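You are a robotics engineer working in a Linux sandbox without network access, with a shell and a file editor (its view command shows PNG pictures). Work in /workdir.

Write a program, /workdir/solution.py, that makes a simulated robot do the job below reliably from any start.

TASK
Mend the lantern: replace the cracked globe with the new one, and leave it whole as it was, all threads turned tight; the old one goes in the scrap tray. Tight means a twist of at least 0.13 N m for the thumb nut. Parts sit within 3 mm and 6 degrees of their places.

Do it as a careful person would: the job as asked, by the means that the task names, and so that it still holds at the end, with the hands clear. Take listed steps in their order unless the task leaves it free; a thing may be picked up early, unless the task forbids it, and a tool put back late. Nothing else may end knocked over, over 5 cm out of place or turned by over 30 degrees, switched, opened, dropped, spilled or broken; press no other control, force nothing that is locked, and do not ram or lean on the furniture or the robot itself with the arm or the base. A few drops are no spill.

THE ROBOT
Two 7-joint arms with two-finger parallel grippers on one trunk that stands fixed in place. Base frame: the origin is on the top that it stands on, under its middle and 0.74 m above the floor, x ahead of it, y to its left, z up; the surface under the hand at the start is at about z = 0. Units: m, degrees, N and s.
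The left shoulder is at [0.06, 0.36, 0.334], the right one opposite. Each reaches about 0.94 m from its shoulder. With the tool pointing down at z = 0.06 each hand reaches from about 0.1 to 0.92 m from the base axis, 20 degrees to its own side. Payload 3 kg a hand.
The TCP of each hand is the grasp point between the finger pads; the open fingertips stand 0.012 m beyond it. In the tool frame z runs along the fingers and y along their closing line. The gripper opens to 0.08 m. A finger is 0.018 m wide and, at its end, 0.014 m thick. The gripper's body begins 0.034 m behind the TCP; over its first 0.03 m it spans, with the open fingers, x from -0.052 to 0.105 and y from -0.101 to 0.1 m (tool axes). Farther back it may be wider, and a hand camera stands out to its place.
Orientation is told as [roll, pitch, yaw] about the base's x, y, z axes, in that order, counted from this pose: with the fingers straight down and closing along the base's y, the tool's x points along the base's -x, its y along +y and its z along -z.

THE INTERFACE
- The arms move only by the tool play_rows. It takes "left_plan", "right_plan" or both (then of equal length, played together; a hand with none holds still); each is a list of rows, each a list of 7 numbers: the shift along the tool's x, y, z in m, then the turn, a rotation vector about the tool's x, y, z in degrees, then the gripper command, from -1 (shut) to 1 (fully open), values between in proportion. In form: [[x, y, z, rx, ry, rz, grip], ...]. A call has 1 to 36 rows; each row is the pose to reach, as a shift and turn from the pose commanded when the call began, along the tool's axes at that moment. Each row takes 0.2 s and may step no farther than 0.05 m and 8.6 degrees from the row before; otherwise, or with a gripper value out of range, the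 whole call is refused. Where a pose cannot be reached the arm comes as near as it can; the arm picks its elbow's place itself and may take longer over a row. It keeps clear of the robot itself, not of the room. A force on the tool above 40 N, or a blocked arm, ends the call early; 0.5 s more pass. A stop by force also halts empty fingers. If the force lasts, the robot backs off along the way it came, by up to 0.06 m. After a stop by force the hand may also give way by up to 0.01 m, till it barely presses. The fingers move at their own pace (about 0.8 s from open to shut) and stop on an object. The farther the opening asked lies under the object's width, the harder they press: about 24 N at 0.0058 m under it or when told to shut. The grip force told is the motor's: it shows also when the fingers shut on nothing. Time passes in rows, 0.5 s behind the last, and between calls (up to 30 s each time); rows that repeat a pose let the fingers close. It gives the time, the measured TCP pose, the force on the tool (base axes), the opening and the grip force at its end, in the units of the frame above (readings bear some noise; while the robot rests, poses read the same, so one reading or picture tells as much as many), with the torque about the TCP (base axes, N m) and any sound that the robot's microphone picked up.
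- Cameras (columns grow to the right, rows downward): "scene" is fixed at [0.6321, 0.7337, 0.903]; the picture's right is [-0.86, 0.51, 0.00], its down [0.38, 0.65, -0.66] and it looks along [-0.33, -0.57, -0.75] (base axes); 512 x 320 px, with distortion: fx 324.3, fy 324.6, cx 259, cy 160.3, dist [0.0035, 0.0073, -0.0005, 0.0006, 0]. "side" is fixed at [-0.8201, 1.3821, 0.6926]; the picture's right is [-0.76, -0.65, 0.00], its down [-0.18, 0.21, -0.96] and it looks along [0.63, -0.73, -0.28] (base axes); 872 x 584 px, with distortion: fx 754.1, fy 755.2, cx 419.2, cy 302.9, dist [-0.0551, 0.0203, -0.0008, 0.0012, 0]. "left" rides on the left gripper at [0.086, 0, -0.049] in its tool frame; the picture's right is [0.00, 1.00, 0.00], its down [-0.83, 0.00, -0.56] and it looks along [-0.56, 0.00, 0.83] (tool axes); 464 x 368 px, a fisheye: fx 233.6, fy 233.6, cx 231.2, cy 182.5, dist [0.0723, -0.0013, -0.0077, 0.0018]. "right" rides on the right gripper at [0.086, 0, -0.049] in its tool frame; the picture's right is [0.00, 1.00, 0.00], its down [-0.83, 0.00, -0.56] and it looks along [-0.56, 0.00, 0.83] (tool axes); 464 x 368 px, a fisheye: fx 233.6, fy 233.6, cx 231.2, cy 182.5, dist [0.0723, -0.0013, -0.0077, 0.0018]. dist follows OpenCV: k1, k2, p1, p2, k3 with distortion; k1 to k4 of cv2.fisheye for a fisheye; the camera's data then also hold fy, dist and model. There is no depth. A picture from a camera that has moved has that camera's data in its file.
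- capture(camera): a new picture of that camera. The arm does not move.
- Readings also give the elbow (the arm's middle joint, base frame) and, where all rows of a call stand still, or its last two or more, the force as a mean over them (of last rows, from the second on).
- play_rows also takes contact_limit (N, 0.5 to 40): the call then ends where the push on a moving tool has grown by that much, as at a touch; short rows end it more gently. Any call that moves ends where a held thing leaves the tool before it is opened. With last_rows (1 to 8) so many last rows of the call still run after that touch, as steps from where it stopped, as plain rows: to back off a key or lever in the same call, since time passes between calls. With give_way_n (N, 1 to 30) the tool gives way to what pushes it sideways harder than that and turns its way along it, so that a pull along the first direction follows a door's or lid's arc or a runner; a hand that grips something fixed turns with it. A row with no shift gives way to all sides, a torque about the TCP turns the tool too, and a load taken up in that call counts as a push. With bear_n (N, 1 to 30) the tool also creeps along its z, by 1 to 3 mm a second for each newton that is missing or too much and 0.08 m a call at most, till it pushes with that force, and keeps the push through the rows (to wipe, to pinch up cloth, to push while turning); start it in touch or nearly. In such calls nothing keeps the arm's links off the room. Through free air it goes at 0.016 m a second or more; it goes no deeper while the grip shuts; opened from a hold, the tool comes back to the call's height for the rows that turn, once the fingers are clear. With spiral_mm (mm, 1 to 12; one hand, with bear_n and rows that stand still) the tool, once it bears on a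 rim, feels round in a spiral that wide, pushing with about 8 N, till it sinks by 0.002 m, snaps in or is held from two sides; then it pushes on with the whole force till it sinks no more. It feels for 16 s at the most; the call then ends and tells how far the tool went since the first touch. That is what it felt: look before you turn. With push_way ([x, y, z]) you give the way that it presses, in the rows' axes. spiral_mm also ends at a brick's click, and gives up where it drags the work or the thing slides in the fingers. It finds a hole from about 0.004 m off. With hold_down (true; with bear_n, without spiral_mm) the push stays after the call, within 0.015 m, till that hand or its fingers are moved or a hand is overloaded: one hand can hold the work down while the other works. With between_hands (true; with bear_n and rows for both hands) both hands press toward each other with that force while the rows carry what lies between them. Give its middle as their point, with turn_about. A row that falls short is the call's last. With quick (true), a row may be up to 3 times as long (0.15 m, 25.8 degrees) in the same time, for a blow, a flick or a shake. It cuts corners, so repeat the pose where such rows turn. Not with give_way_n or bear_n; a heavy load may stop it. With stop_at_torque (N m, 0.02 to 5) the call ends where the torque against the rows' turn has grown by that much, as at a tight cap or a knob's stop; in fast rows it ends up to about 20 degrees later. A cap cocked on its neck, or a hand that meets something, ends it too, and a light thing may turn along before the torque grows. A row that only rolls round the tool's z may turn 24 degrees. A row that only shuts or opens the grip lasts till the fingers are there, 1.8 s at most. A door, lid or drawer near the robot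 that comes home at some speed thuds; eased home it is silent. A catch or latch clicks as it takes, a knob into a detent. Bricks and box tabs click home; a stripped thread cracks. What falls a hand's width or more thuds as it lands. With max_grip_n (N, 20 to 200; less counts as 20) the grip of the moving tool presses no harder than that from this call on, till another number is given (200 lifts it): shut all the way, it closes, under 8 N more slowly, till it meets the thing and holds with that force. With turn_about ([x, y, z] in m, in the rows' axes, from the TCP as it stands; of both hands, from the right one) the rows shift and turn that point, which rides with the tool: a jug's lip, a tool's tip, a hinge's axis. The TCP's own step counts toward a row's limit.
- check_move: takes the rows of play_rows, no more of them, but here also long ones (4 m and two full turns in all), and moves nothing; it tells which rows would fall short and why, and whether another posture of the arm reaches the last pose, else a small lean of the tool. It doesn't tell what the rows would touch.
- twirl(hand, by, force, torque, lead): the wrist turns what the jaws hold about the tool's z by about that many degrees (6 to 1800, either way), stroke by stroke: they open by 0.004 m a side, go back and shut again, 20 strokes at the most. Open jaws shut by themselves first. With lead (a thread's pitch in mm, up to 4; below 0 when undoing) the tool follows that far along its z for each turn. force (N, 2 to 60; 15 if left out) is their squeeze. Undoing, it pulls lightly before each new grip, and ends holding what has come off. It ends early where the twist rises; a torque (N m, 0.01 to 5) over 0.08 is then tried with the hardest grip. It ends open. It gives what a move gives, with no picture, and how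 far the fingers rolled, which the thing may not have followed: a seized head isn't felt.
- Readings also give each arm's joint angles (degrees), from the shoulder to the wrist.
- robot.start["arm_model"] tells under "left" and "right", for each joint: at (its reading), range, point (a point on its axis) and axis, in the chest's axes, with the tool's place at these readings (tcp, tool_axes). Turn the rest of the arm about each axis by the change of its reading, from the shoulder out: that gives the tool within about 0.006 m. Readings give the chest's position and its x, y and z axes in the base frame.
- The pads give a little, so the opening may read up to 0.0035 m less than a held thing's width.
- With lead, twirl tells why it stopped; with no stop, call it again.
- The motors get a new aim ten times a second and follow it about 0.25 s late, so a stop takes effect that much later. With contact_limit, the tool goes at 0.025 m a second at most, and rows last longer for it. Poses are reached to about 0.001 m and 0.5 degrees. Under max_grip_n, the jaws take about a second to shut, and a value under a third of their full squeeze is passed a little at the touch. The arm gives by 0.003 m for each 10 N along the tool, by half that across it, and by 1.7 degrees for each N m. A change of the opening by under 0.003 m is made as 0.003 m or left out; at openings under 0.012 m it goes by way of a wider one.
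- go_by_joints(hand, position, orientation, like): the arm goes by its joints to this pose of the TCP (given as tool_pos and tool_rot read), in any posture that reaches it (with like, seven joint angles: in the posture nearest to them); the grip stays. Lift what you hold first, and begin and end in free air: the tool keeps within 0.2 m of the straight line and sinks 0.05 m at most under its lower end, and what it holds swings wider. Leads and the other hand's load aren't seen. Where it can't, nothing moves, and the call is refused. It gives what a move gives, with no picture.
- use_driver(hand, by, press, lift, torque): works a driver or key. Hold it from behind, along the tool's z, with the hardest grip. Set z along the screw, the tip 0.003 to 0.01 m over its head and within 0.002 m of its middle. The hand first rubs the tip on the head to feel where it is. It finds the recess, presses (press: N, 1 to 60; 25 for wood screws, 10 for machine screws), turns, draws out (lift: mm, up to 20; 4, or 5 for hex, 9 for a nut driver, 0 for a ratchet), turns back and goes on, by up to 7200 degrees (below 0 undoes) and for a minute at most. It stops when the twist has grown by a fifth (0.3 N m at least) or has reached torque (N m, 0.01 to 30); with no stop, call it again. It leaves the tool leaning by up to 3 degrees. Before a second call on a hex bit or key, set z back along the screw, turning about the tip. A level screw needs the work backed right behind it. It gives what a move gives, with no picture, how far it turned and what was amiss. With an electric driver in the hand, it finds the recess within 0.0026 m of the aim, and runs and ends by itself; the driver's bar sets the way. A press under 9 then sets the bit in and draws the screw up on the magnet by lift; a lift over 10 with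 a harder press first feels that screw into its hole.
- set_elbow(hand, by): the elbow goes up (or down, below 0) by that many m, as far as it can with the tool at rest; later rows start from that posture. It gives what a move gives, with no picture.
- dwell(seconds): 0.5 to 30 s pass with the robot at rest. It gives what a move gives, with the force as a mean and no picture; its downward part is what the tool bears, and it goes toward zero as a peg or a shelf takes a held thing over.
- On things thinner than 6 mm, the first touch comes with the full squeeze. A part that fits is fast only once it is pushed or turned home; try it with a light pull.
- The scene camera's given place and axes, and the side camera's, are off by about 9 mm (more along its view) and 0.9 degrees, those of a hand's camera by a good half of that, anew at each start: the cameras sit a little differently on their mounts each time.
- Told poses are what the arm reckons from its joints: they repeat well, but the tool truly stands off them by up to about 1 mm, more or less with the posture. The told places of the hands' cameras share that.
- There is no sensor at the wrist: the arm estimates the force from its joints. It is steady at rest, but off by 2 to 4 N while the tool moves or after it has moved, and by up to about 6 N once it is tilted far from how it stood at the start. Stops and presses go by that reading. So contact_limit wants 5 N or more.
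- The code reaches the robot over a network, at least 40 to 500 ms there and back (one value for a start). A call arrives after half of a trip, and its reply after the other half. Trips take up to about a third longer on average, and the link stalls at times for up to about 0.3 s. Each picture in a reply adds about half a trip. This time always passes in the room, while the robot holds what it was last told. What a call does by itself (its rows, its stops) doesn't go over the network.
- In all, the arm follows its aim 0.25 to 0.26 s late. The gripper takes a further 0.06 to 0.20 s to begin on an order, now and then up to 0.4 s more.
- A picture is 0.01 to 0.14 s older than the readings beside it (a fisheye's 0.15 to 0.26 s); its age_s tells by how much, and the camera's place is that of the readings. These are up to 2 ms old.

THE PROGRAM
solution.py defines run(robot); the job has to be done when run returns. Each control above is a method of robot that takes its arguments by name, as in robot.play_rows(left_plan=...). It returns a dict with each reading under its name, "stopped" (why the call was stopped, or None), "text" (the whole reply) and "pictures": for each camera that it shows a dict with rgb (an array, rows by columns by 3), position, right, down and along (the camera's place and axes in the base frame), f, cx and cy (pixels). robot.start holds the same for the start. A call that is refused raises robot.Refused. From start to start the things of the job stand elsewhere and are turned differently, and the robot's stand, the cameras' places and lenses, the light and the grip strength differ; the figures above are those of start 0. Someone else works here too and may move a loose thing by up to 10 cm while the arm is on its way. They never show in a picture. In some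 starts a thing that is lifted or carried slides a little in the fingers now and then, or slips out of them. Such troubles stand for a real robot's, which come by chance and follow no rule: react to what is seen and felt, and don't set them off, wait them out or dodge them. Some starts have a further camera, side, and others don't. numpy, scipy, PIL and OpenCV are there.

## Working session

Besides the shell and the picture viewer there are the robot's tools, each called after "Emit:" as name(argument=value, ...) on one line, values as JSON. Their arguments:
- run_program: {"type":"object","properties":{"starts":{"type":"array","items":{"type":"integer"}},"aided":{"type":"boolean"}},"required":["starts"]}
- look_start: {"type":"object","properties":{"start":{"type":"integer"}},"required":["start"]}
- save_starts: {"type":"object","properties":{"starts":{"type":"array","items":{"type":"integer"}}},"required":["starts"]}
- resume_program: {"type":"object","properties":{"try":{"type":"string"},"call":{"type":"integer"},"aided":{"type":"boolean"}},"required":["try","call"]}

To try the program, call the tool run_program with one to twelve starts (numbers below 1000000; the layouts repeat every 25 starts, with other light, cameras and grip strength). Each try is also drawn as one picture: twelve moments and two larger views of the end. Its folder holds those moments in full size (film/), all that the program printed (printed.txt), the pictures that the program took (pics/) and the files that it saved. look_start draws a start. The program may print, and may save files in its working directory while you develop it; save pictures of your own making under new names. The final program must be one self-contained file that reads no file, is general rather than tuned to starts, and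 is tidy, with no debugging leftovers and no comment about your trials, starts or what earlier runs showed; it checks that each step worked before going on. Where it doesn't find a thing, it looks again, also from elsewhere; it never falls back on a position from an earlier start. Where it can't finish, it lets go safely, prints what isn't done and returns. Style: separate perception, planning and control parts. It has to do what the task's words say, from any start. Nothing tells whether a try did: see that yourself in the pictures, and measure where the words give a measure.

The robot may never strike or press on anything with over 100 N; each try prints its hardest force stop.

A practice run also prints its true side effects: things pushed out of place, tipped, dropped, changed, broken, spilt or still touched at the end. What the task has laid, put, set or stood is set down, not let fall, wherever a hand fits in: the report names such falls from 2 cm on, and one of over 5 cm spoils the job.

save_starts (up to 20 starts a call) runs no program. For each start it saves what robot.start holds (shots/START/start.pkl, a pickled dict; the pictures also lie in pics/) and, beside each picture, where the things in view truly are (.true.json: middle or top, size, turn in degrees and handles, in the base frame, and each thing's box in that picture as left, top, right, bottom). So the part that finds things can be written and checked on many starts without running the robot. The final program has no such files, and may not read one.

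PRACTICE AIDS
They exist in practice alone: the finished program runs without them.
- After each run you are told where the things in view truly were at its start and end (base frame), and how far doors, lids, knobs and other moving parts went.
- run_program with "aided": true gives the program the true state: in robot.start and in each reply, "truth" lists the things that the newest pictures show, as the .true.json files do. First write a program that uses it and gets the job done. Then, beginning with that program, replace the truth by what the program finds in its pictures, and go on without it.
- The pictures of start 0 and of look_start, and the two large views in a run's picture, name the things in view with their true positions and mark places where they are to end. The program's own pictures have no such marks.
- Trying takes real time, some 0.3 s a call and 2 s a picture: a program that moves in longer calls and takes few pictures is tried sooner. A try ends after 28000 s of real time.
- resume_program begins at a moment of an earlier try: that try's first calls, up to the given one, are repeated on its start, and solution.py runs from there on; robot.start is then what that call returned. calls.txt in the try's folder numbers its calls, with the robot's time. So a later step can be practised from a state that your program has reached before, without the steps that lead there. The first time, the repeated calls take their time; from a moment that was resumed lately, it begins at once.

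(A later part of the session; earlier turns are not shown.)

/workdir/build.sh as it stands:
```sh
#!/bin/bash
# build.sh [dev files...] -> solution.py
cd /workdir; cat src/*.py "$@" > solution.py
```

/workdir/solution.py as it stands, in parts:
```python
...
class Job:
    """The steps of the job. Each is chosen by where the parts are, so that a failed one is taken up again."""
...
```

```bash
cd /workdir; cat dev/watch.py; for s in 1054 1041; do echo == $s; awk '{print $4}' runs/084_start$s/calls.txt | cut -c1 | tr -d '\n' | fold -w100; echo; done; sed -n 1,178p src/31_view.py
```

```text
# dev harness: the real program, with a log that compares its estimates with the truth (when aided)
import pickle,builtins,traceback
SPY=None
def print(*a,echo=None):
    t=' '.join(map(str,a))
    with open('log.txt','a') as f: builtins.print(f'{SPY.calls:4d} {SPY.last["time_s"]:6.0f}',t,file=f)
    if (echo or echo is None and (t.startswith('  ') and not t.startswith('   ') or t.startswith(('Not done','The lantern')))) and t!=SPY.said: SPY.said=t; builtins.print(SPY.calls,t[:120 if t[0]=='N' else 900])
NAMES={'thumb nut':'thumb nut','hood':'lantern hood','guard':'wire guard','reflector':'lantern reflector','new globe':'new globe','cracked globe':'cracked globe','lantern':'lantern base','rod':'lantern base','tray':'scrap tray'}
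class Spy:
    def __init__(s,robot):
        s.r=robot; s.Refused=robot.Refused; s.start=s.last=robot.start; s.truth={}; s.seen=set(); s.n=s.calls=0; s.job=None; s.file=s.said=''; s.note(robot.start)
    def note(s,rep):
        t=rep.get('truth')
        if t:
            t=t['things'] if isinstance(t,dict) else t; s.seen={x['name'] for x in t}
            for x in t: s.truth[x['name']]=x
            if 'lamp scrap' in s.truth: s.truth['scrap tray']=dict(centre=s.truth['lamp scrap']['top'])
    def __getattr__(s,name):
        def f(**kw):
            s.calls+=1; rep=getattr(s.r,name)(**kw); s.note(rep)
            if rep.get('stopped'): print('      [stop]',name,rep['stopped'][:110])
            if rep.get('heard'): print('      [heard]',rep['heard'])
            if name=='capture':
                c=kw['camera']; s.n+=1; fs=[x.name for x in traceback.extract_stack()]; H=s.job.handler
                tag=next((t for t,k in(('survey','look_round'),('seek','look_down'),('held','right_load'),('lift','draw_off'),('left','leave'),('look','approach'),('stroke','wind_up'),('base','close_in')) if k in fs),'x')
                s.file=f'p{s.n:03d}_{c[0]}_{tag}'; pic=rep['pictures'][c]; cv2.imwrite(s.file+'.png',pic['rgb'][:,:,::-1])
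                meta=dict(feet={k.name:v for k,v in H.world.feet.items()},part=H.load and H.load.part.name,load=H.load and {k.name:v+H.load.foot() for k,v in H.load.stack.items()})
                pickle.dump(dict(pic={k:v for k,v in pic.items() if k!='rgb'},truth=dict(s.truth),seen=s.seen,hand=c,meta=meta,read={k:v for k,v in s.last.items() if k not in('pictures','truth','text','arm_model')}),open(s.file+'.pkl','wb'))
                for p,g in H.world.feet.items():
                    f=true_foot(p); t=s.truth.get(NAMES[p.name],{})
                    if f is not None and NAMES[p.name] in s.seen and p is not ROD and (np.linalg.norm(f-g)>(.012 if p is TRAY else .007) or t.get('tilt',0)>2): print('      [truth]',s.file,p.name,'off',mm(f-g),'tilt',t.get('tilt'))
            else: s.last=rep
            return rep
        return f
def mm(v): return (np.asarray(v)*1e3).round(1).tolist()
def true_foot(part):
    t=SPY.truth.get(NAMES[part.name])
    if t is None: return None
    c=np.array(t['centre'],float)
    if part is TRAY: return c*LEVEL
    if part in(LANTERN,ROD):
        a=np.radians(t['yaw']); return np.array([c[0]-.003*np.cos(a),c[1]-.003*np.sin(a),0])
    return c-part.height/2*UP
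def wrap(cls,name,after,before=None):
    old=getattr(cls,name)
    def new(s,*a,**k):
        b=before and before(s,*a,**k); r=old(s,*a,**k); after(s,r,b,*a,**k); return r
    setattr(cls,name,new)
def yaws():
    T=SPY.truth
    return f"base {T['lantern base']['yaw']} nut {T['thumb nut']['yaw']} rel {(T['thumb nut']['yaw']-T['lantern base']['yaw'])%360} z {T['thumb nut']['centre'][2]}" if 'thumb nut' in T and 'lantern base' in T else ''
_find=Sight.find
def find(views,stack,shifts,others=(),grain='fine'):
    r=_find(views,stack,shifts,others,grain); p=min(stack,key=lambda p:stack[p][2]); f=true_foot(p); top=max(stack,key=lambda q:stack[q][2]+q.height*(q is not ROD))
    print('      find',SPY.file,p.name,len(stack),*(['NONE'] if r is None else ['shift',mm(r),'q',match(views,stack,r[None],grain)[0].round(2),'top',match(views,stack,r[None],grain,top)[0].round(2),'err',f is not None and mm((stack[p]+r-f)[:2])])); return r
Sight.find=staticmethod(find)
_hold=Sight.hold
def hold(view,stack):
    r=_hold(view,stack); p=next(iter(stack)); f=true_foot(p)
    print('      hold',SPY.file,p.name,mm(r[0]),'lean',round(r[1],1),'true',f is not None and (mm(f-stack[p]),SPY.truth[NAMES[p.name]]['tilt'])); return r
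Sight.hold=staticmethod(hold)
wrap(Handler,'approach',lambda *a:0,lambda s,part,plan:print('    ',plan.hand,'tilt',plan.grasp.tilt,'hd',plan.heading,'goal',plan.goal is not None and plan.goal.round(2),'merit',round(plan.merit,1)))
wrap(Handler,'sink',lambda s,r,b,goal,meeting:print('      sink gap',mm(r),'off',mm(s.load.foot()-goal),'force',s.load.arm.force))
wrap(Handler,'carry',lambda *a:0,lambda s,way:print('     carry height',way['height'],'turn',way['turn'],'goal',way['goal'].round(3)))
wrap(Handler,'recover',lambda s,r,b:print('     recovered; missing',[p.name for p in s.missing],'load',s.load and s.load.part.name))
import sys
wrap(Handler,'recover',lambda *a:0,lambda s:sys.exc_info()[0] not in (None,Trouble) and print('CRASH',traceback.format_exc()[-700:],echo=True))
def dump_way(s,r,b,goals,turns):
    if r is None and len(goals):
        a=s.load.arm; W=s.world; n=lambda d:{k.name:v for k,v in d.items()}
        pickle.dump(dict(field=W.field.astype('f2'),feet=n(W.feet),lying=n(W.lying),cramped=n(W.cramped),hand=a.hand,joints=a.joints,aim=a.aim,tilt=a.tilt,part=s.load.part.name,foot=s.load.foot(),goals=goals,grasp=repr(s.load.grasp)),open(f'way{SPY.calls}.pk','wb'))
wrap(Handler,'way_on',dump_way)
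wrap(Arm,'shut_on',lambda s,r,b,part,grasp,ridden=0:part is not NUT and print('      shut',part.name,mm(s.opening)))
wrap(Arm,'seek_hole',lambda s,r,b:print('      seek_hole',mm(s.point-b),SPY.last['text'][:0]),lambda s:s.point)
_fallen=Sight.find_fallen
def find_fallen(views,part,places,leans,grain):
    r=sorted(_fallen(views,part,places,leans,grain),key=lambda e:-e[0]); t=SPY.truth.get(NAMES[part.name],{})
    print('      fallen',SPY.file,part.name,grain,len(views),*[f'{q:.2f} {p[:3].round(3).tolist()} {p[3:].round().tolist()}' for q,p in r[:1+(grain!='fine')]],'true',t.get('centre'),t.get('tilt')); return r
Sight.find_fallen=staticmethod(find_fallen)
wrap(Thread,'stroke',lambda s,r,b,turn,pressed=False:print('      stroke',round(turn),'undone',round(s.undone),'twist',round(r,2),'before:',yaws()))
wrap(Thread,'undo',lambda s,r,b:print('    undone',round(s.undone),yaws()))
wrap(Thread,'tighten',lambda s,r,b:print('    tight',round(s.undone),'from',b,'to',yaws(),echo=bool(SPY.truth)),lambda s:yaws())
wrap(Job,'look_over',lambda s,r,b:print('    spots',{p.name:f[:2].round(2).tolist() for p,f in s.spots.items()}))
def run(robot):
    global SPY
    SPY=Spy(robot); SPY.job=Job(SPY)
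    try: SPY.job.run()
    except Exception: print('CRASH',traceback.format_exc()[-900:],echo=True)
== 1054
ppggggcggcggcggcggggcggcggcgggcgggggcppppcpppppcpppppppcpppppppcppppppppcpppppppcpppppppcpppppppcppp
ppppcpppppppcpppppppcpppppppcpppppppcpppppppcpppppppcppppppcpppppppcpppppcppppppppcpggggggggggggcppp
pcpppppppppppppppppppppppppppcpgggggggggggcppppppppppcpgggggggcppppppppppppcpgggggggcpcppppppppppppc
pgggggggcpcpggcpcppppppppppppcpggggggcpcpggcpcpppppppppggggcgggcgggcpcppppggggggggpppppgggggpppppppc
pgggggggcpcpgcpcppppppppppcpgggcpcpgggcpcpppppppppppcpggcgggcggcpcppppppppcpgggggcpggcpcpppppppppppp
pcpggggggcpgggcpcpppppppppppppcpggggggggggcpggcpcpppppppppppcppppcpggggggggggcppppcppppppcppppppcppp
ppppcppppppppcppppppppcppppppppcppppppppcppppppcppppppcppppppppcpppppppppcpgcppppppcppppppcpppppppcp
ppppppcpppppppcpppppppcpppppppcpppppppcpppppppcppppppcpppppppcppppppppcpppppppcpppppppcppppppppcpppp
ppcpgggggg
== 1041
ppgggggcggcggcgggcgggggcggcggcggcggggggcpppcppppppcpppppppcpppppppcppppppppcppppppcpppppppcpppppcppp
ppppcpppppppcpppppcpppppppcpppppppcpppppppcppppppcpppppppcpppppppcpppppppcpgcppppppcppppppcpgcpppppp
ppppcpggggggggcppppppppppcpggcpcpppppppppppppggcggcggcggcggcgggcggggcggcggcggcggcgggcggggggcggcggggg
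ggcpcppppppppppppppcpggggggggcpcpggcpcpppppppppcpggggcpcpggcpcpppppppppppcpgggggggcpcpgcpcpppppppppp
pcpgggggggcggcggggggcpcppppppppppcpggcpggcpcpppppppppppppcpggggggggcpgcpcpppppppppppppcpgcpgcpcppppp
ppppppppcpgcppppcppppppppcppppppppcppppppppcppppppppcppppppppcppppppppcppppppcppppppcpppppppcppppppc
ppppppppcpppppppcppppppcpppppppcppppppcppppppcpppppppcpppppppppcpgggcpppppcpppppcppppppcpppppppcpppp
pppcpppppppcpppppppcppppppcpgggg
SPACING = {'fine': 0.018, 'coarse': 0.035}    # radians between the points of an outline
UNDECIDED = 0.35                              # the rating of a point that tells neither for nor against a match
BRACKET = (0.077, 0.032, 0.095)               # half length, half width and height of the plate under the camera pole


def ramp(value, low, high):
    return np.clip((value - low) / (high - low), 0, 1)


def edge_map(rgb):
    """For each pixel the cosine and sine of twice an edge's direction, scaled from 0 (no edge) to 1 (on an edge)."""
    down, right = np.gradient(cv2.GaussianBlur(np.sqrt(np.float32(rgb) + 8), (0, 0), 1.), axis=(0, 1))
    xx, yy, xy = (right * right).sum(2), (down * down).sum(2), (right * down).sum(2)
    scale = cv2.dilate(xx + yy, np.ones((3, 3))) + 4 * np.median(xx + yy) + 0.03
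    return np.dstack([xx - yy, 2 * xy]) / scale[..., None]


class View:
    """A picture from a hand's camera, with the camera's true place."""

    def __init__(self, picture, mount, opening):
        told = np.column_stack([picture[name] for name in ('right', 'down', 'along')])
        self.picture = picture
        self.eye, self.axes = picture['position'] + told @ mount[:3], told @ Rotation.from_rotvec(mount[3:]).as_matrix()
        self.tool_axes = told @ CAMERA_AXES.T
        self.tcp = picture['position'] - self.tool_axes @ CAMERA
        logs = np.log(cv2.GaussianBlur(np.float32(picture['rgb']), (0, 0), 1.2) + 6)
        self.hue, self.light = logs[..., ::2] - logs[..., 1:2], logs.mean(2)
        edges = edge_map(picture['rgb'])
        self.edges = {'fine': edges, 'coarse': 1.4 * cv2.GaussianBlur(edges, (0, 0), 1.8)}
        self.colours = {}
        rows, columns = np.indices(self.light.shape)
        self.clear = np.uint8(np.hypot(rows - picture['cy'], columns - picture['cx']) < 1.15 * picture['f'])
        for side in (-1, 1):
            corners = (HAND_CORNERS - [0, 0.04 - opening / 2, 0]) * [1, side, 1]
            for piece in FINGER_PIECES:
                self.hide(self.tcp + corners[list(piece)] @ self.tool_axes.T)
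        for y in np.arange(-0.1, 0.1, 0.02):
            body = [(0.0144, y + step, z) for step in (0, 0.02) for z in (-0.035, -0.06)]
            self.hide(self.tcp + body @ self.tool_axes.T)

    def pixels(self, points):
        return project(self.picture, (points - self.eye) @ self.axes)

    def hide(self, points):
        """Leave out what lies behind the solid with these corners."""
        hull = cv2.convexHull(np.int32(np.round(self.pixels(points))))
        cv2.fillConvexPoly(self.clear, hull, 0)
        cv2.polylines(self.clear, [hull], True, 0, 5)

    def without(self, things):
        """The same view less what these things hide. things lists them with their feet."""
        view = copy(self)
        view.clear = self.clear.copy()
        for thing, foot in things:
            if thing is not TRAY and (foot - self.eye) @ self.axes[:, 2] > 0:
                view.hide(np.concatenate([foot + height * UP + drum.radius * level(np.arange(0., 360., 15))
                                          for drum in thing.shape for height in (drum.bottom, drum.top)]))
        return view

    def under_bracket(self, points):
        """Which of the points are hidden by the bracket of the camera pole."""
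        share = np.clip((BRACKET[2] - points[..., 2]) / np.maximum(self.eye[2] - points[..., 2], 1e-6), 0, 1)
        x, y = (np.abs(points[..., axis] + share * (self.eye[axis] - points[..., axis])) for axis in (0, 1))
        return (share > 0) & (x < BRACKET[0]) & (y < BRACKET[1])

    def sort_colours(self, table_hue):
        """Rate each pixel for each colour. Hues count from the table's, which takes out the camera's cast."""
        red, blue = np.moveaxis(self.hue - np.float32(table_hue), -1, 0)
        table = 1 - ramp(np.hypot((red + 0.7 * blue) / 0.11, (blue - red + 0.05) / 0.2), 0.8, 1.2)
        light = self.light - np.average(self.light, weights=table + 0.01)
        green, scarlet = ramp(-red, 0.35, 0.55), ramp(red + blue, 0.3, 0.6)
        pale = ramp(blue - red, 0.1, 0.25) * ramp(light, -0.7, -0.3) * (1 - green)
        self.colours = dict(table=table, green=green, red=scarlet, amber=ramp(-blue, 0.15, 0.35) * (1 - green),
                            pale=pale, glass=pale, white=pale * ramp(light, 0.15, 0.35),
                            black=ramp(-light, 0.4, 0.8) * (1 - green) * (1 - scarlet),
                            edge=np.linalg.norm(self.edges['fine'], axis=2))

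    def rate(self, outline, points, tangents, grain):
        """How well the picture bears out each point of the outline, for each of n placings; and which are in sight."""
        pixels = self.pixels(points)
        rating = np.zeros(pixels.shape[:2], np.float32)
        for colour in set(outline.colours):
            some = outline.colours == colour
            if colour:
                rating[:, some] = sample(self.colours[colour], pixels[:, some])
            else:
                middle = points[:, some].mean(0)
                x, y = (self.pixels(middle + 0.001 * tangents[some]) - self.pixels(middle)).T
                direction = np.column_stack([y * y - x * x, -2 * x * y]) / (x * x + y * y + 1e-9)[:, None]
                rating[:, some] = (sample(self.edges[grain], pixels[:, some]) * direction).sum(-1)
        rating[self.under_bracket(points)] = UNDECIDED
        return rating, sample(self.clear, pixels)


class Outline:
    """What a camera sees of a stack of things: points on their edges, and points on their faces with their colours."""

    def __init__(self, stack, eye, spacing):
        """stack gives each thing's foot; spacing is the angle between points as seen from the eye."""
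        drums = [(thing, drum, foot + drum.offset) for thing, foot in stack.items()
                 for drum in (GLOBE_RIM if thing is NEW_GLOBE and LANTERN in stack else thing.shape)]
        pieces = []
        for thing, drum, foot in drums:
            step = spacing * np.linalg.norm(foot + drum.top * UP - eye)
            headings = np.linspace(0, 360, int(6.3 * drum.radius / step) + 6, endpoint=False) + 7777 * drum.radius
            toward = (eye - foot)[:2]
            facing = np.degrees(np.arctan2(toward[1], toward[0]))
            half = np.degrees(np.arccos(drum.radius / max(drum.radius, np.hypot(*toward))))
            heights = np.arange(drum.bottom + step / 2, drum.top, 1.5 * step)[:, None, None] * UP
            sides, front = (foot + (heights + drum.radius * level(facing + half * np.array([-share, share]))).reshape(-1, 3)
                            for share in (1, 0.5))
            if drum.edged:
                pieces += [(thing, foot + drum.radius * level(headings) + height * UP, level(headings + 90), '')
                           for height in {drum.bottom, drum.top} if drum.radius > 0.003] + [(thing, sides, UP, '')]
            if drum.colour:
                pieces.append((thing, front, UP, drum.colour))
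            if drum.colour not in ('', 'glass'):
                pieces += [(thing, foot + 0.8 * drum.radius * level(headings[::2]) + height * UP, UP, drum.colour)
                           for height in {drum.bottom, drum.top}]
        owners, points, tangents, colours = (np.concatenate(column) for column in zip(*(
            (np.full(len(points), thing), points, np.broadcast_to(tangent, points.shape), np.full(len(points), colour, object))
            for thing, points, tangent, colour in pieces)))
        rays = eye - points
        seen = (colours != '') | (tangents[:, 2] > 0) | (np.abs((tangents * rays).sum(1)) < 0.8 * np.linalg.norm(rays, axis=1))
        for thing, drum, foot in drums:
            if drum.colour:
                first, last = np.sort(np.clip((foot[2] + [[drum.bottom], [drum.top]] - points[:, 2]) / rays[:, 2], 0, 1), 0)
                offset = (points - foot)[:, :2]
                nearest = np.clip(-(offset * rays[:, :2]).sum(1) / np.square(rays[:, :2]).sum(1), first, last)
                behind = (np.linalg.norm(offset + nearest[:, None] * rays[:, :2], axis=1) < drum.radius - 0.0006) & (last > 1e-4)
                seen &= ~behind | ((drum.colour == 'glass') & (colours == ''))
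        self.points, self.tangents, self.owners, self.colours = points[seen], tangents[seen], owners[seen], colours[seen]


def shifted(stack, shift):
    return {thing: foot + shift for thing, foot in stack.items()}


def match(views, stack, moves, grain, only=None):
    """How well the views show the stack, or only that thing of it, after each of some similar moves.

    A move is a shift. It may come with a turn about the origin (a rotation vector), which is made first.
    """
    turns = Rotation.from_rotvec(np.pad(moves, ((0, 0), (0, 6 - moves.shape[1])))[:, 3:])
    turns, usual = turns.inv().as_matrix(), turns.mean()
    sums = np.zeros((2, 3, len(moves)))
    for view in views:
        outline = Outline(stack, usual.inv().apply(view.eye - moves[:, :3].mean(0)), SPACING[grain])
        rating, seen = view.rate(outline, outline.points @ turns + moves[:, None, :3], usual.apply(outline.tangents), grain)
        counts = (outline.owners == only) | (only is None)
        for total, some in zip(sums, (counts & (outline.colours == ''), counts & (outline.colours != ''))):
            total += (rating * seen)[:, some].sum(1), seen[:, some].sum(1), np.full(len(moves), some.sum())
    edges, colours = sums[:, 0] / np.maximum(sums[:, 1], 0.4 * sums[:, 2] + 1e-6)
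    if sums[:, 2, 0].all():
        return edges * (0.6 + 0.6 * colours) + 0.1 * colours
    return 1.2 * edges if sums[0, 2, 0] else colours - 0.25


def grid(reach, step):
    """Level shifts that fill a square."""
    ticks = np.arange(-reach, reach + step / 2, step)
    return np.stack(np.meshgrid(ticks, ticks, [0.]), -1).reshape(-1, 3)


def best_guesses(score, guesses, tile):
    """The best guess of each group, the likeliest first.

    A guess begins with a shift. Those of a group lie in one square of that width and are otherwise alike.
    """
    groups = np.unique(np.column_stack([np.round(guesses[:, :3] / tile), guesses[:, 3:]]), axis=0, return_inverse=True)[1]
    found = []
    for some in (guesses[groups == index] for index in np.unique(groups)):
        scores = score(some)
        found.append((scores.max(), some[scores.argmax()]))
    return [guess for _, guess in sorted(found, key=lambda entry: -entry[0])]
```

View /workdir/runs/084_start1054/film.png

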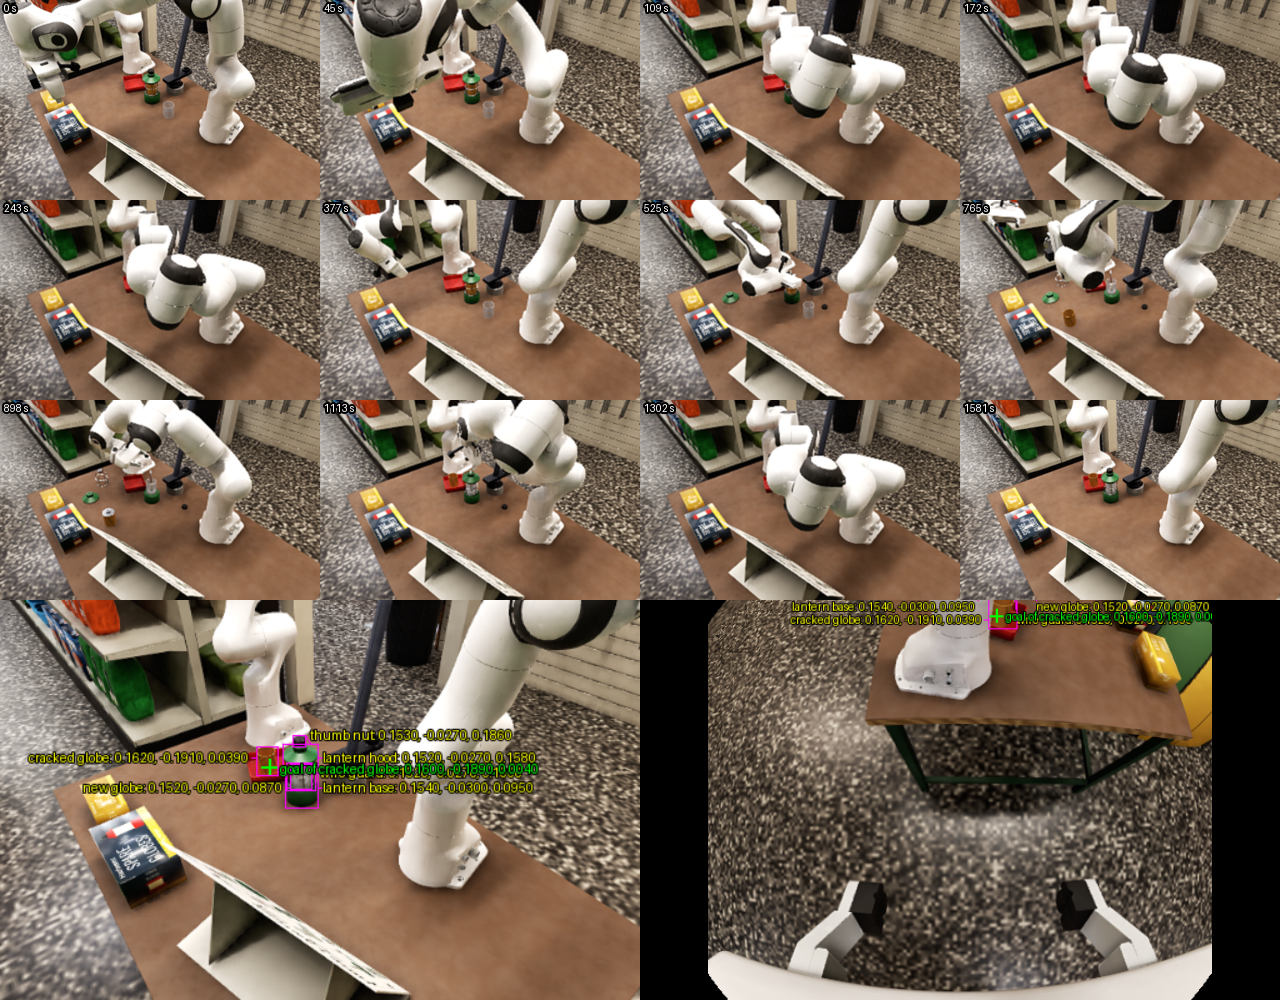

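```bash
cd /workdir; cat > dev/e90.py <<'E'
# stop before the tightening
_left=Job.steps_left
Job.steps_left=lambda s:[x for x in _left(s) if not x[0].startswith('tighten')]
E
./build.sh dev/watch.py dev/e90.py
```

```text
(no output)
```

Emit:
run_program(starts=[1054,1041,1038,1058], aided=true)

```text
start 1054: the program ran to its end; ended at 1287 s after 563 calls; force stops 0; side effects: none; picture: runs/085_start1054/film.png
truly, at the start (base frame, m): lantern base middle [0.154, -0.019, 0.095], turned -53.0 degrees; new globe middle [0.158, 0.135, 0.035], turned -162.0 degrees; wire guard middle [0.152, -0.017, 0.101], turned -53.0 degrees; lantern hood middle [0.152, -0.017, 0.158], turned -53.0 degrees; thumb nut middle [0.152, -0.017, 0.186], turned -53.0 degrees; cracked globe middle [0.152, -0.017, 0.087], turned -53.0 degrees; lamp scrap top [0.16, -0.189, 0.004], turned -113.0 degrees; spare globes box middle [0.6, -0.05, 0.045], turned -89.0 degrees; lamp cells box middle [0.6, -0.29, 0.035], turned -92.0 degrees; leaflet middle [0.475, 0.372, 0.133], turned -75.0 degrees
truly, at the end (base frame, m): lantern base middle [0.158, -0.02, 0.095], turned -42.0 degrees; new globe middle [0.156, -0.019, 0.087], turned -156.0 degrees; wire guard middle [0.156, -0.019, 0.101], turned -42.0 degrees; lantern hood middle [0.156, -0.018, 0.158], turned 63.0 degrees; thumb nut middle [0.156, -0.018, 0.193], turned -163.0 degrees; cracked globe middle [0.15, -0.187, 0.039], turned 154.0 degrees; lamp scrap top [0.15, -0.191, 0.004], turned -112.0 degrees
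311   the cracked globe has been moved
330   the left hand did not get there: stopped in row 9 (left hand): the held thing left the tool; the commanded pose is now the measured one
494   the left hand did not get there: stopped in row 5 (left hand): the held thing left the tool; the commanded pose is now the measured one
563 The lantern is mended.

start 1041: the program ran to its end; ended at 917 s after 532 calls; force stops 0; side effects: none; picture: runs/085_start1041/film.png
truly, at the start (base frame, m): lantern base middle [0.131, -0.125, 0.095], turned -84.0 degrees; new globe middle [0.358, -0.354, 0.035], turned 97.0 degrees; lantern reflector middle [0.131, -0.122, 0.126], turned -84.0 degrees; wire guard middle [0.131, -0.122, 0.101], turned -84.0 degrees; lantern hood middle [0.131, -0.122, 0.158], turned -84.0 degrees; thumb nut middle [0.131, -0.122, 0.186], turned -84.0 degrees; cracked globe middle [0.131, -0.122, 0.087], turned -84.0 degrees; lamp scrap top [0.143, -0.551, 0.004], turned -125.0 degrees; leaflet middle [0.504, 0.167, 0.133], turned -71.0 degrees; spare globes box middle [0.65, -0.4, 0.045], turned -89.0 degrees
truly, at the end (base frame, m): lantern base middle [0.138, -0.118, 0.095], turned -53.0 degrees; new globe middle [0.137, -0.116, 0.087], turned 78.0 degrees; lantern reflector middle [0.136, -0.116, 0.126], turned -137.0 degrees; wire guard middle [0.136, -0.116, 0.101], turned -54.0 degrees; lantern hood middle [0.136, -0.116, 0.158], turned -54.0 degrees; thumb nut middle [0.136, -0.116, 0.193], turned 164.0 degrees; cracked globe middle [0.147, -0.549, 0.039], turned -121.0 degrees; lamp scrap top [0.143, -0.551, 0.004], turned -125.0 degrees; scrap tray middle [0.143, -0.551, 0.018], turned -125.0 degrees
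296   the fingers did not get the reflector: they are 0.055 m apart
330   the fingers did not get the reflector: they are 0.056 m apart
365   the fingers did not get the reflector: they are 0.055 m apart
387   the fingers did not get the reflector: they are 0.041 m apart
532 The lantern is mended.

start 1038: the program ran to its end; ended at 770 s after 443 calls; force stops 0; side effects: none; picture: runs/085_start1038/film.png
truly, at the start (base frame, m): lantern base middle [0.124, 0.085, 0.095], turned -126.0 degrees; new globe middle [0.211, 0.202, 0.035], turned -70.0 degrees; wire guard middle [0.126, 0.087, 0.101], turned -126.0 degrees; lantern hood middle [0.126, 0.087, 0.158], turned -126.0 degrees; thumb nut middle [0.126, 0.087, 0.186], turned -126.0 degrees; cracked globe middle [0.126, 0.087, 0.087], turned -126.0 degrees; lamp scrap top [0.17, -0.106, 0.004], turned -65.0 degrees; leaflet middle [0.409, 0.421, 0.133], turned -83.0 degrees; spare globes box middle [0.55, 0.0, 0.045], turned -89.0 degrees; lamp cells box middle [0.55, -0.24, 0.035], turned -92.0 degrees
truly, at the end (base frame, m): lantern base middle [0.127, 0.083, 0.095], turned -126.0 degrees; new globe middle [0.129, 0.086, 0.087], turned -99.0 degrees; lantern reflector middle [0.129, 0.085, 0.126], turned -126.0 degrees; wire guard middle [0.129, 0.085, 0.101], turned -126.0 degrees; lantern hood middle [0.128, 0.085, 0.158], turned -126.0 degrees; thumb nut middle [0.129, 0.085, 0.193], turned 125.0 degrees; cracked globe middle [0.166, -0.109, 0.039], turned -52.0 degrees; lamp scrap top [0.17, -0.106, 0.004], turned -65.0 degrees
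345   the cracked globe has been moved
443 The lantern is mended.

start 1058: the program ran to its end; ended at 970 s after 565 calls; force stops 0; side effects: none; picture: runs/085_start1058/film.png
truly, at the start (base frame, m): lantern base middle [0.022, 0.207, 0.095], turned -79.0 degrees; new globe middle [0.184, 0.235, 0.035], turned 46.0 degrees; wire guard middle [0.022, 0.21, 0.101], turned -79.0 degrees; lantern hood middle [0.022, 0.21, 0.158], turned -79.0 degrees; thumb nut middle [0.022, 0.21, 0.186], turned -79.0 degrees; cracked globe middle [0.022, 0.21, 0.087], turned -79.0 degrees; lamp scrap top [0.175, 0.032, 0.004], turned -174.0 degrees; leaflet middle [0.407, 0.547, 0.133], turned -78.0 degrees; spare globes box middle [0.55, 0.0, 0.045], turned -89.0 degrees
truly, at the end (base frame, m): lantern base middle [0.025, 0.204, 0.095], turned -76.0 degrees; new globe middle [0.327, 0.348, 0.028], turned 18.0 degrees; lantern reflector middle [0.361, -0.122, 0.074], turned -106.0 degrees; wire guard middle [0.331, 0.209, 0.048], turned -90.0 degrees; lantern hood middle [0.361, -0.002, 0.018], turned -75.0 degrees; thumb nut middle [0.298, 0.117, 0.01], turned -147.0 degrees; cracked globe middle [0.361, -0.123, 0.035], turned -106.0 degrees; lamp scrap top [0.175, 0.032, 0.004], turned -174.0 degrees
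145   the lantern is not to be seen
506   the left hand did not get there: stopped in row 4 (left hand): the held thing left the tool; the commanded pose is now the measured one
560   there is no way to move the new globe
565 Not done: stand the new globe up; put on the new globe; put on the reflector; put the cracked globe in the tray; put on
```

```bash
cd /workdir; awk '$1>=490' runs/085_start1058/log.txt | cut -c1-190 | uniq -f2 | head -40; echo ======; awk '$1>=250 && $1<=420' runs/085_start1041/log.txt | cut -c1-170 | head -120
```

```text
 490    779 put on the new globe
 490    779      left tilt 40 hd 150.0 goal [ 0.18 -0.24  0.  ] merit -3.8
 499    808       find p072_l_look new globe 1 shift [1.1, -0.4, -0.9] q 0.61 top 0.61 err [2.5, -0.8]
 501    811       find p073_l_look new globe 1 shift [-0.4, 0.3, -0.5] q 0.66 top 0.66 err [2.1, -0.5]
 505    818       shut new globe 55.3
 505    818      carry height 0.053 turn 45.0 goal [ 0.18 -0.24  0.  ]
 506    818       [stop] play_rows stopped in row 4 (left hand): the held thing left the tool; the commanded pose is now the measured one
 506    820   the left hand did not get there: stopped in row 4 (left hand): the held thing left the tool; the commanded pose is now the measured one
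 509    830      recovered; missing ['new globe'] load None
 509    830 look for the new globe
 517    846       [truth] p074_r_seek new globe off [142.5, 188.2, -7.0] tilt 90
 521    852       [truth] p075_r_seek new globe off [142.5, 188.2, -7.0] tilt 90
 521    852       fallen p075_r_seek new globe fine 2 0.05 [0.206, 0.097, 0.0] [-172.0, -0.0] true [0.327, 0.348, 0.028] 90
 521    852       fallen p075_r_seek new globe fine 2 0.06 [0.157, 0.123, 0.0] [98.0, 90.0] true [0.327, 0.348, 0.028] 90
 525    861       [truth] p076_r_survey new globe off [142.5, 188.2, -7.0] tilt 90
 529    867       [truth] p077_r_survey new globe off [142.5, 188.2, -7.0] tilt 90
 532    872       [truth] p078_r_survey new globe off [142.5, 188.2, -7.0] tilt 90
 536    878       [truth] p079_r_survey new globe off [142.5, 188.2, -7.0] tilt 90
 542    888       [truth] p080_l_survey new globe off [142.5, 188.2, -7.0] tilt 90
 545    894       [truth] p081_l_survey new globe off [142.5, 188.2, -7.0] tilt 90
 548    898       [truth] p082_l_survey new globe off [142.5, 188.2, -7.0] tilt 90
 551    903       [truth] p083_l_survey new globe off [142.5, 188.2, -7.0] tilt 90
 551    903       fallen p083_l_survey new globe coarse 8 0.23 [0.329, 0.34, -0.001] [40.0, -0.0] 0.23 [0.329, 0.341, -0.0] [79.0, -0.0] true [0.327, 0.348, 0.028] 90
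 551    903       fallen p083_l_survey new globe coarse 8 0.43 [0.331, 0.349, -0.001] [110.0, 90.0] 0.43 [0.331, 0.349, -0.001] [110.0, 90.0] true [0.327, 0.348, 0.028] 90
 551    903       fallen p083_l_survey new globe coarse 8 0.13 [0.031, 0.229, 0.06] [-35.0, -0.0] 0.13 [0.027, 0.229, 0.056] [-97.0, -0.0] true [0.327, 0.348, 0.028] 90
 551    903       fallen p083_l_survey new globe coarse 8 0.16 [0.033, 0.227, 0.06] [110.0, 10.0] 0.16 [0.032, 0.227, 0.06] [110.0, 10.0] true [0.327, 0.348, 0.028] 90
 556    922       [truth] p084_l_seek new globe off [142.5, 188.2, -7.0] tilt 90
 560    928       [truth] p085_l_seek new globe off [142.5, 188.2, -7.0] tilt 90
 560    928       fallen p085_l_seek new globe fine 2 0.25 [0.334, 0.358, 0.0] [2.0, 0.0] true [0.327, 0.348, 0.028] 90
 560    928       fallen p085_l_seek new globe fine 2 0.52 [0.33, 0.349, -0.0] [109.0, 90.0] true [0.327, 0.348, 0.028] 90
 560    928 stand the new globe up
 560    928   there is no way to move the new globe
 560    928      recovered; missing [] load None
 560    928 stand the new globe up
 560    928   there is no way to move the new globe
 560    928      recovered; missing [] load None
 560    928 stand the new globe up
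 560    928   there is no way to move the new globe
 560    928      recovered; missing [] load None
 560    928 stand the new globe up
======
 250    410       [truth] p037_r_left reflector off [-2.0, -2.0, 2.5] tilt 7
 250    410       find p037_r_left cracked globe 2 shift [-1.1, -0.4, -1.0] q 0.56 top 0.59 err [-1.1, -0.4]
 251    412 put on the new globe
 254    419       [truth] p038_r_base reflector off [-0.9, -1.6, 2.5] tilt 7
 254    419       find p038_r_base lantern 2 shift [-0.3, -3.2, -0.8] q 0.63 top 0.61 err [0.8, 0.4]
 256    421       [truth] p039_r_base reflector off [-0.9, -1.6, 2.5] tilt 7
 256    421       find p039_r_base lantern 2 shift [-0.0, -0.2, -0.8] q 0.64 top 0.65 err [0.8, 0.2]
 257    423      right tilt 75 hd 217.5 goal [ 0.14 -0.12  0.05] merit -0.1
 260    426       [truth] p040_r_look reflector off [-0.9, -1.6, 2.5] tilt 7
 260    426       find p040_r_look new globe 1 shift [1.2, 0.0, -0.4] q 0.5 top 0.5 err [1.9, 0.8]
 262    428       [truth] p041_r_look reflector off [-0.9, -1.6, 2.5] tilt 7
 262    428       find p041_r_look new globe 1 shift [-0.2, 0.0, -0.2] q 0.5 top 0.5 err [1.7, 0.8]
 265    434       shut new globe 55.0
 265    434      carry height 0.053 turn -30.0 goal [ 0.137 -0.12   0.052]
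 270    447       [stop] play_rows stopped in row 16 (right hand): the force on the tool changed by as much as was asked; the commanded pose now 
 270    450       sink gap 4.4 off [0.5, 0.2, 4.4] force [-1.3 -1.7 -0.2]
 271    450       [truth] p042_r_held reflector off [-0.9, -1.6, 2.5] tilt 7
 271    450       hold p042_r_held new globe [-1.8, -0.3, -5.4] lean 2.8 true ([-1.9, -0.0, -4.4], 0)
 276    454       [stop] play_rows stopped in row 13 (right hand): the force on the tool changed by as much as was asked; the commanded pose now 
 276    457       sink gap -0.8 off [-0.3, 0.3, -0.8] force [-4.6 -0.5 -0.2]
 279    460       [truth] p043_r_left reflector off [-0.9, -1.6, 2.5] tilt 7
 279    460       find p043_r_left lantern 3 shift [0.3, -0.1, -1.0] q 0.45 top 0.61 err [1.1, 0.1]
 280    462 put on the reflector
 283    468       [truth] p044_r_base reflector off [-0.9, -1.6, 2.5] tilt 7
 283    468       find p044_r_base lantern 3 shift [-0.0, 0.4, -1.1] q 0.4 top 0.41 err [1.1, 0.5]
 285    470       [truth] p045_r_base reflector off [-0.9, -1.6, 2.5] tilt 7
 285    470       find p045_r_base lantern 3 shift [0.3, -0.2, -1.0] q 0.41 top 0.59 err [1.4, 0.4]
 286    472      right tilt 75 hd 225.0 goal [ 0.14 -0.12  0.12] merit -1.1
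 289    474       [truth] p046_r_look reflector off [-0.9, -1.6, 2.5] tilt 7
 289    474       find p046_r_look cracked globe 2 shift [1.3, 0.1, 1.2] q 0.54 top 0.59 err [0.2, -0.3]
 291    477       [truth] p047_r_look reflector off [-2.2, -1.7, 2.5] tilt 7
 291    477       find p047_r_look cracked globe 2 shift [-0.5, -0.5, 0.7] q 0.52 top 0.65 err [-0.3, -0.7]
 296    484   the fingers did not get the reflector: they are 0.055 m apart
 298    492      recovered; missing [] load None
 298    492 put on the reflector
 301    499       [truth] p048_r_base reflector off [-1.7, -1.3, 2.5] tilt 8
 301    499       find p048_r_base lantern 3 shift [-0.4, 0.1, -1.1] q 0.41 top 0.44 err [1.0, 0.5]
 303    501       [truth] p049_r_base reflector off [-1.7, -1.3, 2.5] tilt 8
 303    501       find p049_r_base lantern 3 shift [0.1, -0.2, -0.6] q 0.43 top 0.54 err [1.1, 0.2]
 304    502      right tilt 75 hd 225.0 goal [ 0.14 -0.12  0.12] merit -0.9
 307    506       [truth] p050_r_look reflector off [-1.7, -1.3, 2.5] tilt 8
 307    506       find p050_r_look cracked globe 2 shift [1.1, 0.2, 1.2] q 0.53 top 0.58 err [0.8, -0.6]
 309    508       [truth] p051_r_look reflector off [-2.8, -1.4, 2.5] tilt 8
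 309    508       find p051_r_look cracked globe 2 shift [-0.8, -0.6, 0.9] q 0.51 top 0.63 err [-0.0, -1.1]
 312    514   the fingers did not get the reflector: they are 0.055 m apart
 314    522      recovered; missing [] load None
 314    522 put on the reflector
 318    530       [truth] p052_r_base reflector off [-2.0, -2.9, 2.5] tilt 8
 318    530       find p052_r_base lantern 3 shift [0.1, -0.1, -1.0] q 0.43 top 0.44 err [1.3, 0.2]
 320    532       [truth] p053_r_base reflector off [-2.0, -2.9, 2.5] tilt 8
 320    532       find p053_r_base lantern 3 shift [-0.1, -0.0, -0.9] q 0.46 top 0.48 err [1.1, 0.2]
 321    533      right tilt 75 hd 232.5 goal [ 0.14 -0.12  0.12] merit -1.1
 325    538       [truth] p054_r_look reflector off [-2.0, -2.9, 2.5] tilt 8
 325    538       find p054_r_look cracked globe 2 shift [0.6, -0.9, 1.4] q 0.5 top 0.57 err [0.6, -1.1]
 327    540       [truth] p055_r_look reflector off [-2.6, -1.9, 2.5] tilt 8
 327    540       find p055_r_look cracked globe 2 shift [-0.8, -0.2, 1.1] q 0.54 top 0.66 err [-0.1, -1.3]
 330    546   the fingers did not get the reflector: they are 0.056 m apart
 332    554      recovered; missing [] load None
 332    554 put on the reflector
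 335    560       [truth] p056_r_base reflector off [-0.9, -1.7, 2.5] tilt 9
 335    560       find p056_r_base lantern 3 shift [-0.0, 0.4, -0.8] q 0.41 top 0.44 err [1.1, 0.6]
 337    562       [truth] p057_r_base reflector off [-0.9, -1.7, 2.5] tilt 9
 337    562       find p057_r_base lantern 3 shift [0.6, 0.1, -0.7] q 0.42 top 0.61 err [1.8, 0.6]
 338    564      right tilt 75 hd 232.5 goal [ 0.14 -0.12  0.12] merit -1.2
 341    567       [truth] p058_r_look reflector off [-0.9, -1.7, 2.5] tilt 9
 341    567       find p058_r_look cracked globe 2 shift [1.1, -0.4, 0.7] q 0.53 top 0.57 err [0.9, -0.7]
 343    569       [truth] p059_r_look reflector off [-1.9, -1.3, 2.5] tilt 9
 343    569       find p059_r_look cracked globe 2 shift [-0.4, -0.5, 0.2] q 0.48 top 0.59 err [0.6, -1.2]
 348    576   the fingers did not get the reflector: they are 0.056 m apart
 350    584      recovered; missing [] load None
 350    584 put on the reflector
 353    591       [truth] p060_r_base reflector off [-1.6, -0.8, 2.5] tilt 8
 353    591       find p060_r_base lantern 3 shift [-0.7, 0.1, -1.2] q 0.39 top 0.47 err [1.0, 0.8]
 355    593       [truth] p061_r_base reflector off [-1.6, -0.8, 2.5] tilt 8
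 355    593       find p061_r_base lantern 3 shift [0.6, -0.2, -1.1] q 0.43 top 0.68 err [1.6, 0.6]
 356    595      right tilt 75 hd 225.0 goal [ 0.14 -0.12  0.12] merit -0.9
 359    598       [truth] p062_r_look reflector off [-1.6, -0.8, 2.5] tilt 8
 359    598       find p062_r_look cracked globe 2 shift [0.8, 0.4, 1.4] q 0.52 top 0.58 err [0.4, -0.8]
 361    600       [truth] p063_r_look reflector off [-2.4, -1.2, 2.5] tilt 8
 361    600       find p063_r_look cracked globe 2 shift [-0.6, -0.9, 0.6] q 0.48 top 0.6 err [-0.1, -1.7]
 365    607   the fingers did not get the reflector: they are 0.055 m apart
 367    615      recovered; missing [] load None
 367    615 put on the reflector
 374    632       [truth] p064_l_base reflector off [-1.9, -1.3, 2.5] tilt 9
 374    632       find p064_l_base lantern 3 shift [-1.2, 1.4, -1.2] q 0.46 top 0.45 err [0.5, 2.0]
 376    634       [truth] p065_l_base reflector off [-1.9, -1.3, 2.5] tilt 9
 376    634       find p065_l_base lantern 3 shift [-0.3, -0.2, -1.4] q 0.46 top 0.54 err [0.2, 1.8]
 377    636      left tilt 75 hd 270.0 goal [ 0.14 -0.12  0.12] merit -1.9
 380    640       [truth] p066_l_look reflector off [-1.9, -1.3, 2.5] tilt 9
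 380    640       find p066_l_look cracked globe 2 shift [-1.2, 1.9, 1.2] q 0.52 top 0.6 err [-1.3, 0.2]
 382    642       [truth] p067_l_look reflector off [-0.7, -3.2, 2.5] tilt 9
 382    642       find p067_l_look cracked globe 2 shift [-0.2, -0.6, 0.9] q 0.51 top 0.61 err [-1.5, -0.4]
 387    649   the fingers did not get the reflector: they are 0.041 m apart
 389    657      recovered; missing [] load None
 389    657 put on the reflector
 397    676       find p068_r_base lantern 3 shift [0.9, -1.2, -0.8] q 0.44 top 0.41 err [1.1, 0.5]
 399    677       find p069_r_base lantern 3 shift [0.1, 0.1, -0.7] q 0.46 top 0.51 err [1.2, 0.7]
 400    679      right tilt 75 hd 232.5 goal [ 0.14 -0.12  0.12] merit -1.2
 403    683       find p070_r_look cracked globe 2 shift [6.4, 2.0, 0.7] q 0.64 top 0.79 err [1.9, 1.6]
 405    685       find p071_r_look cracked globe 2 shift [0.3, -0.4, 0.8] q 0.77 top 0.9 err [2.2, 1.2]
 410    693       shut reflector 20.8
 410    693      carry height 0.03 turn -30.0 goal [ 0.138 -0.12   0.115]
 417    705       [stop] play_rows stopped in row 8 (right hand): the force on the tool changed by as much as was asked; the commanded pose now l
 417    708       sink gap 0.6 off [-0.3, 0.1, 0.6] force [-0.4 -0.2  0.5]
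 420    710       find p072_r_left lantern 4 shift [-0.2, -0.4, 0.2] q 0.65 top 0.7 err [1.1, 0.3]
```

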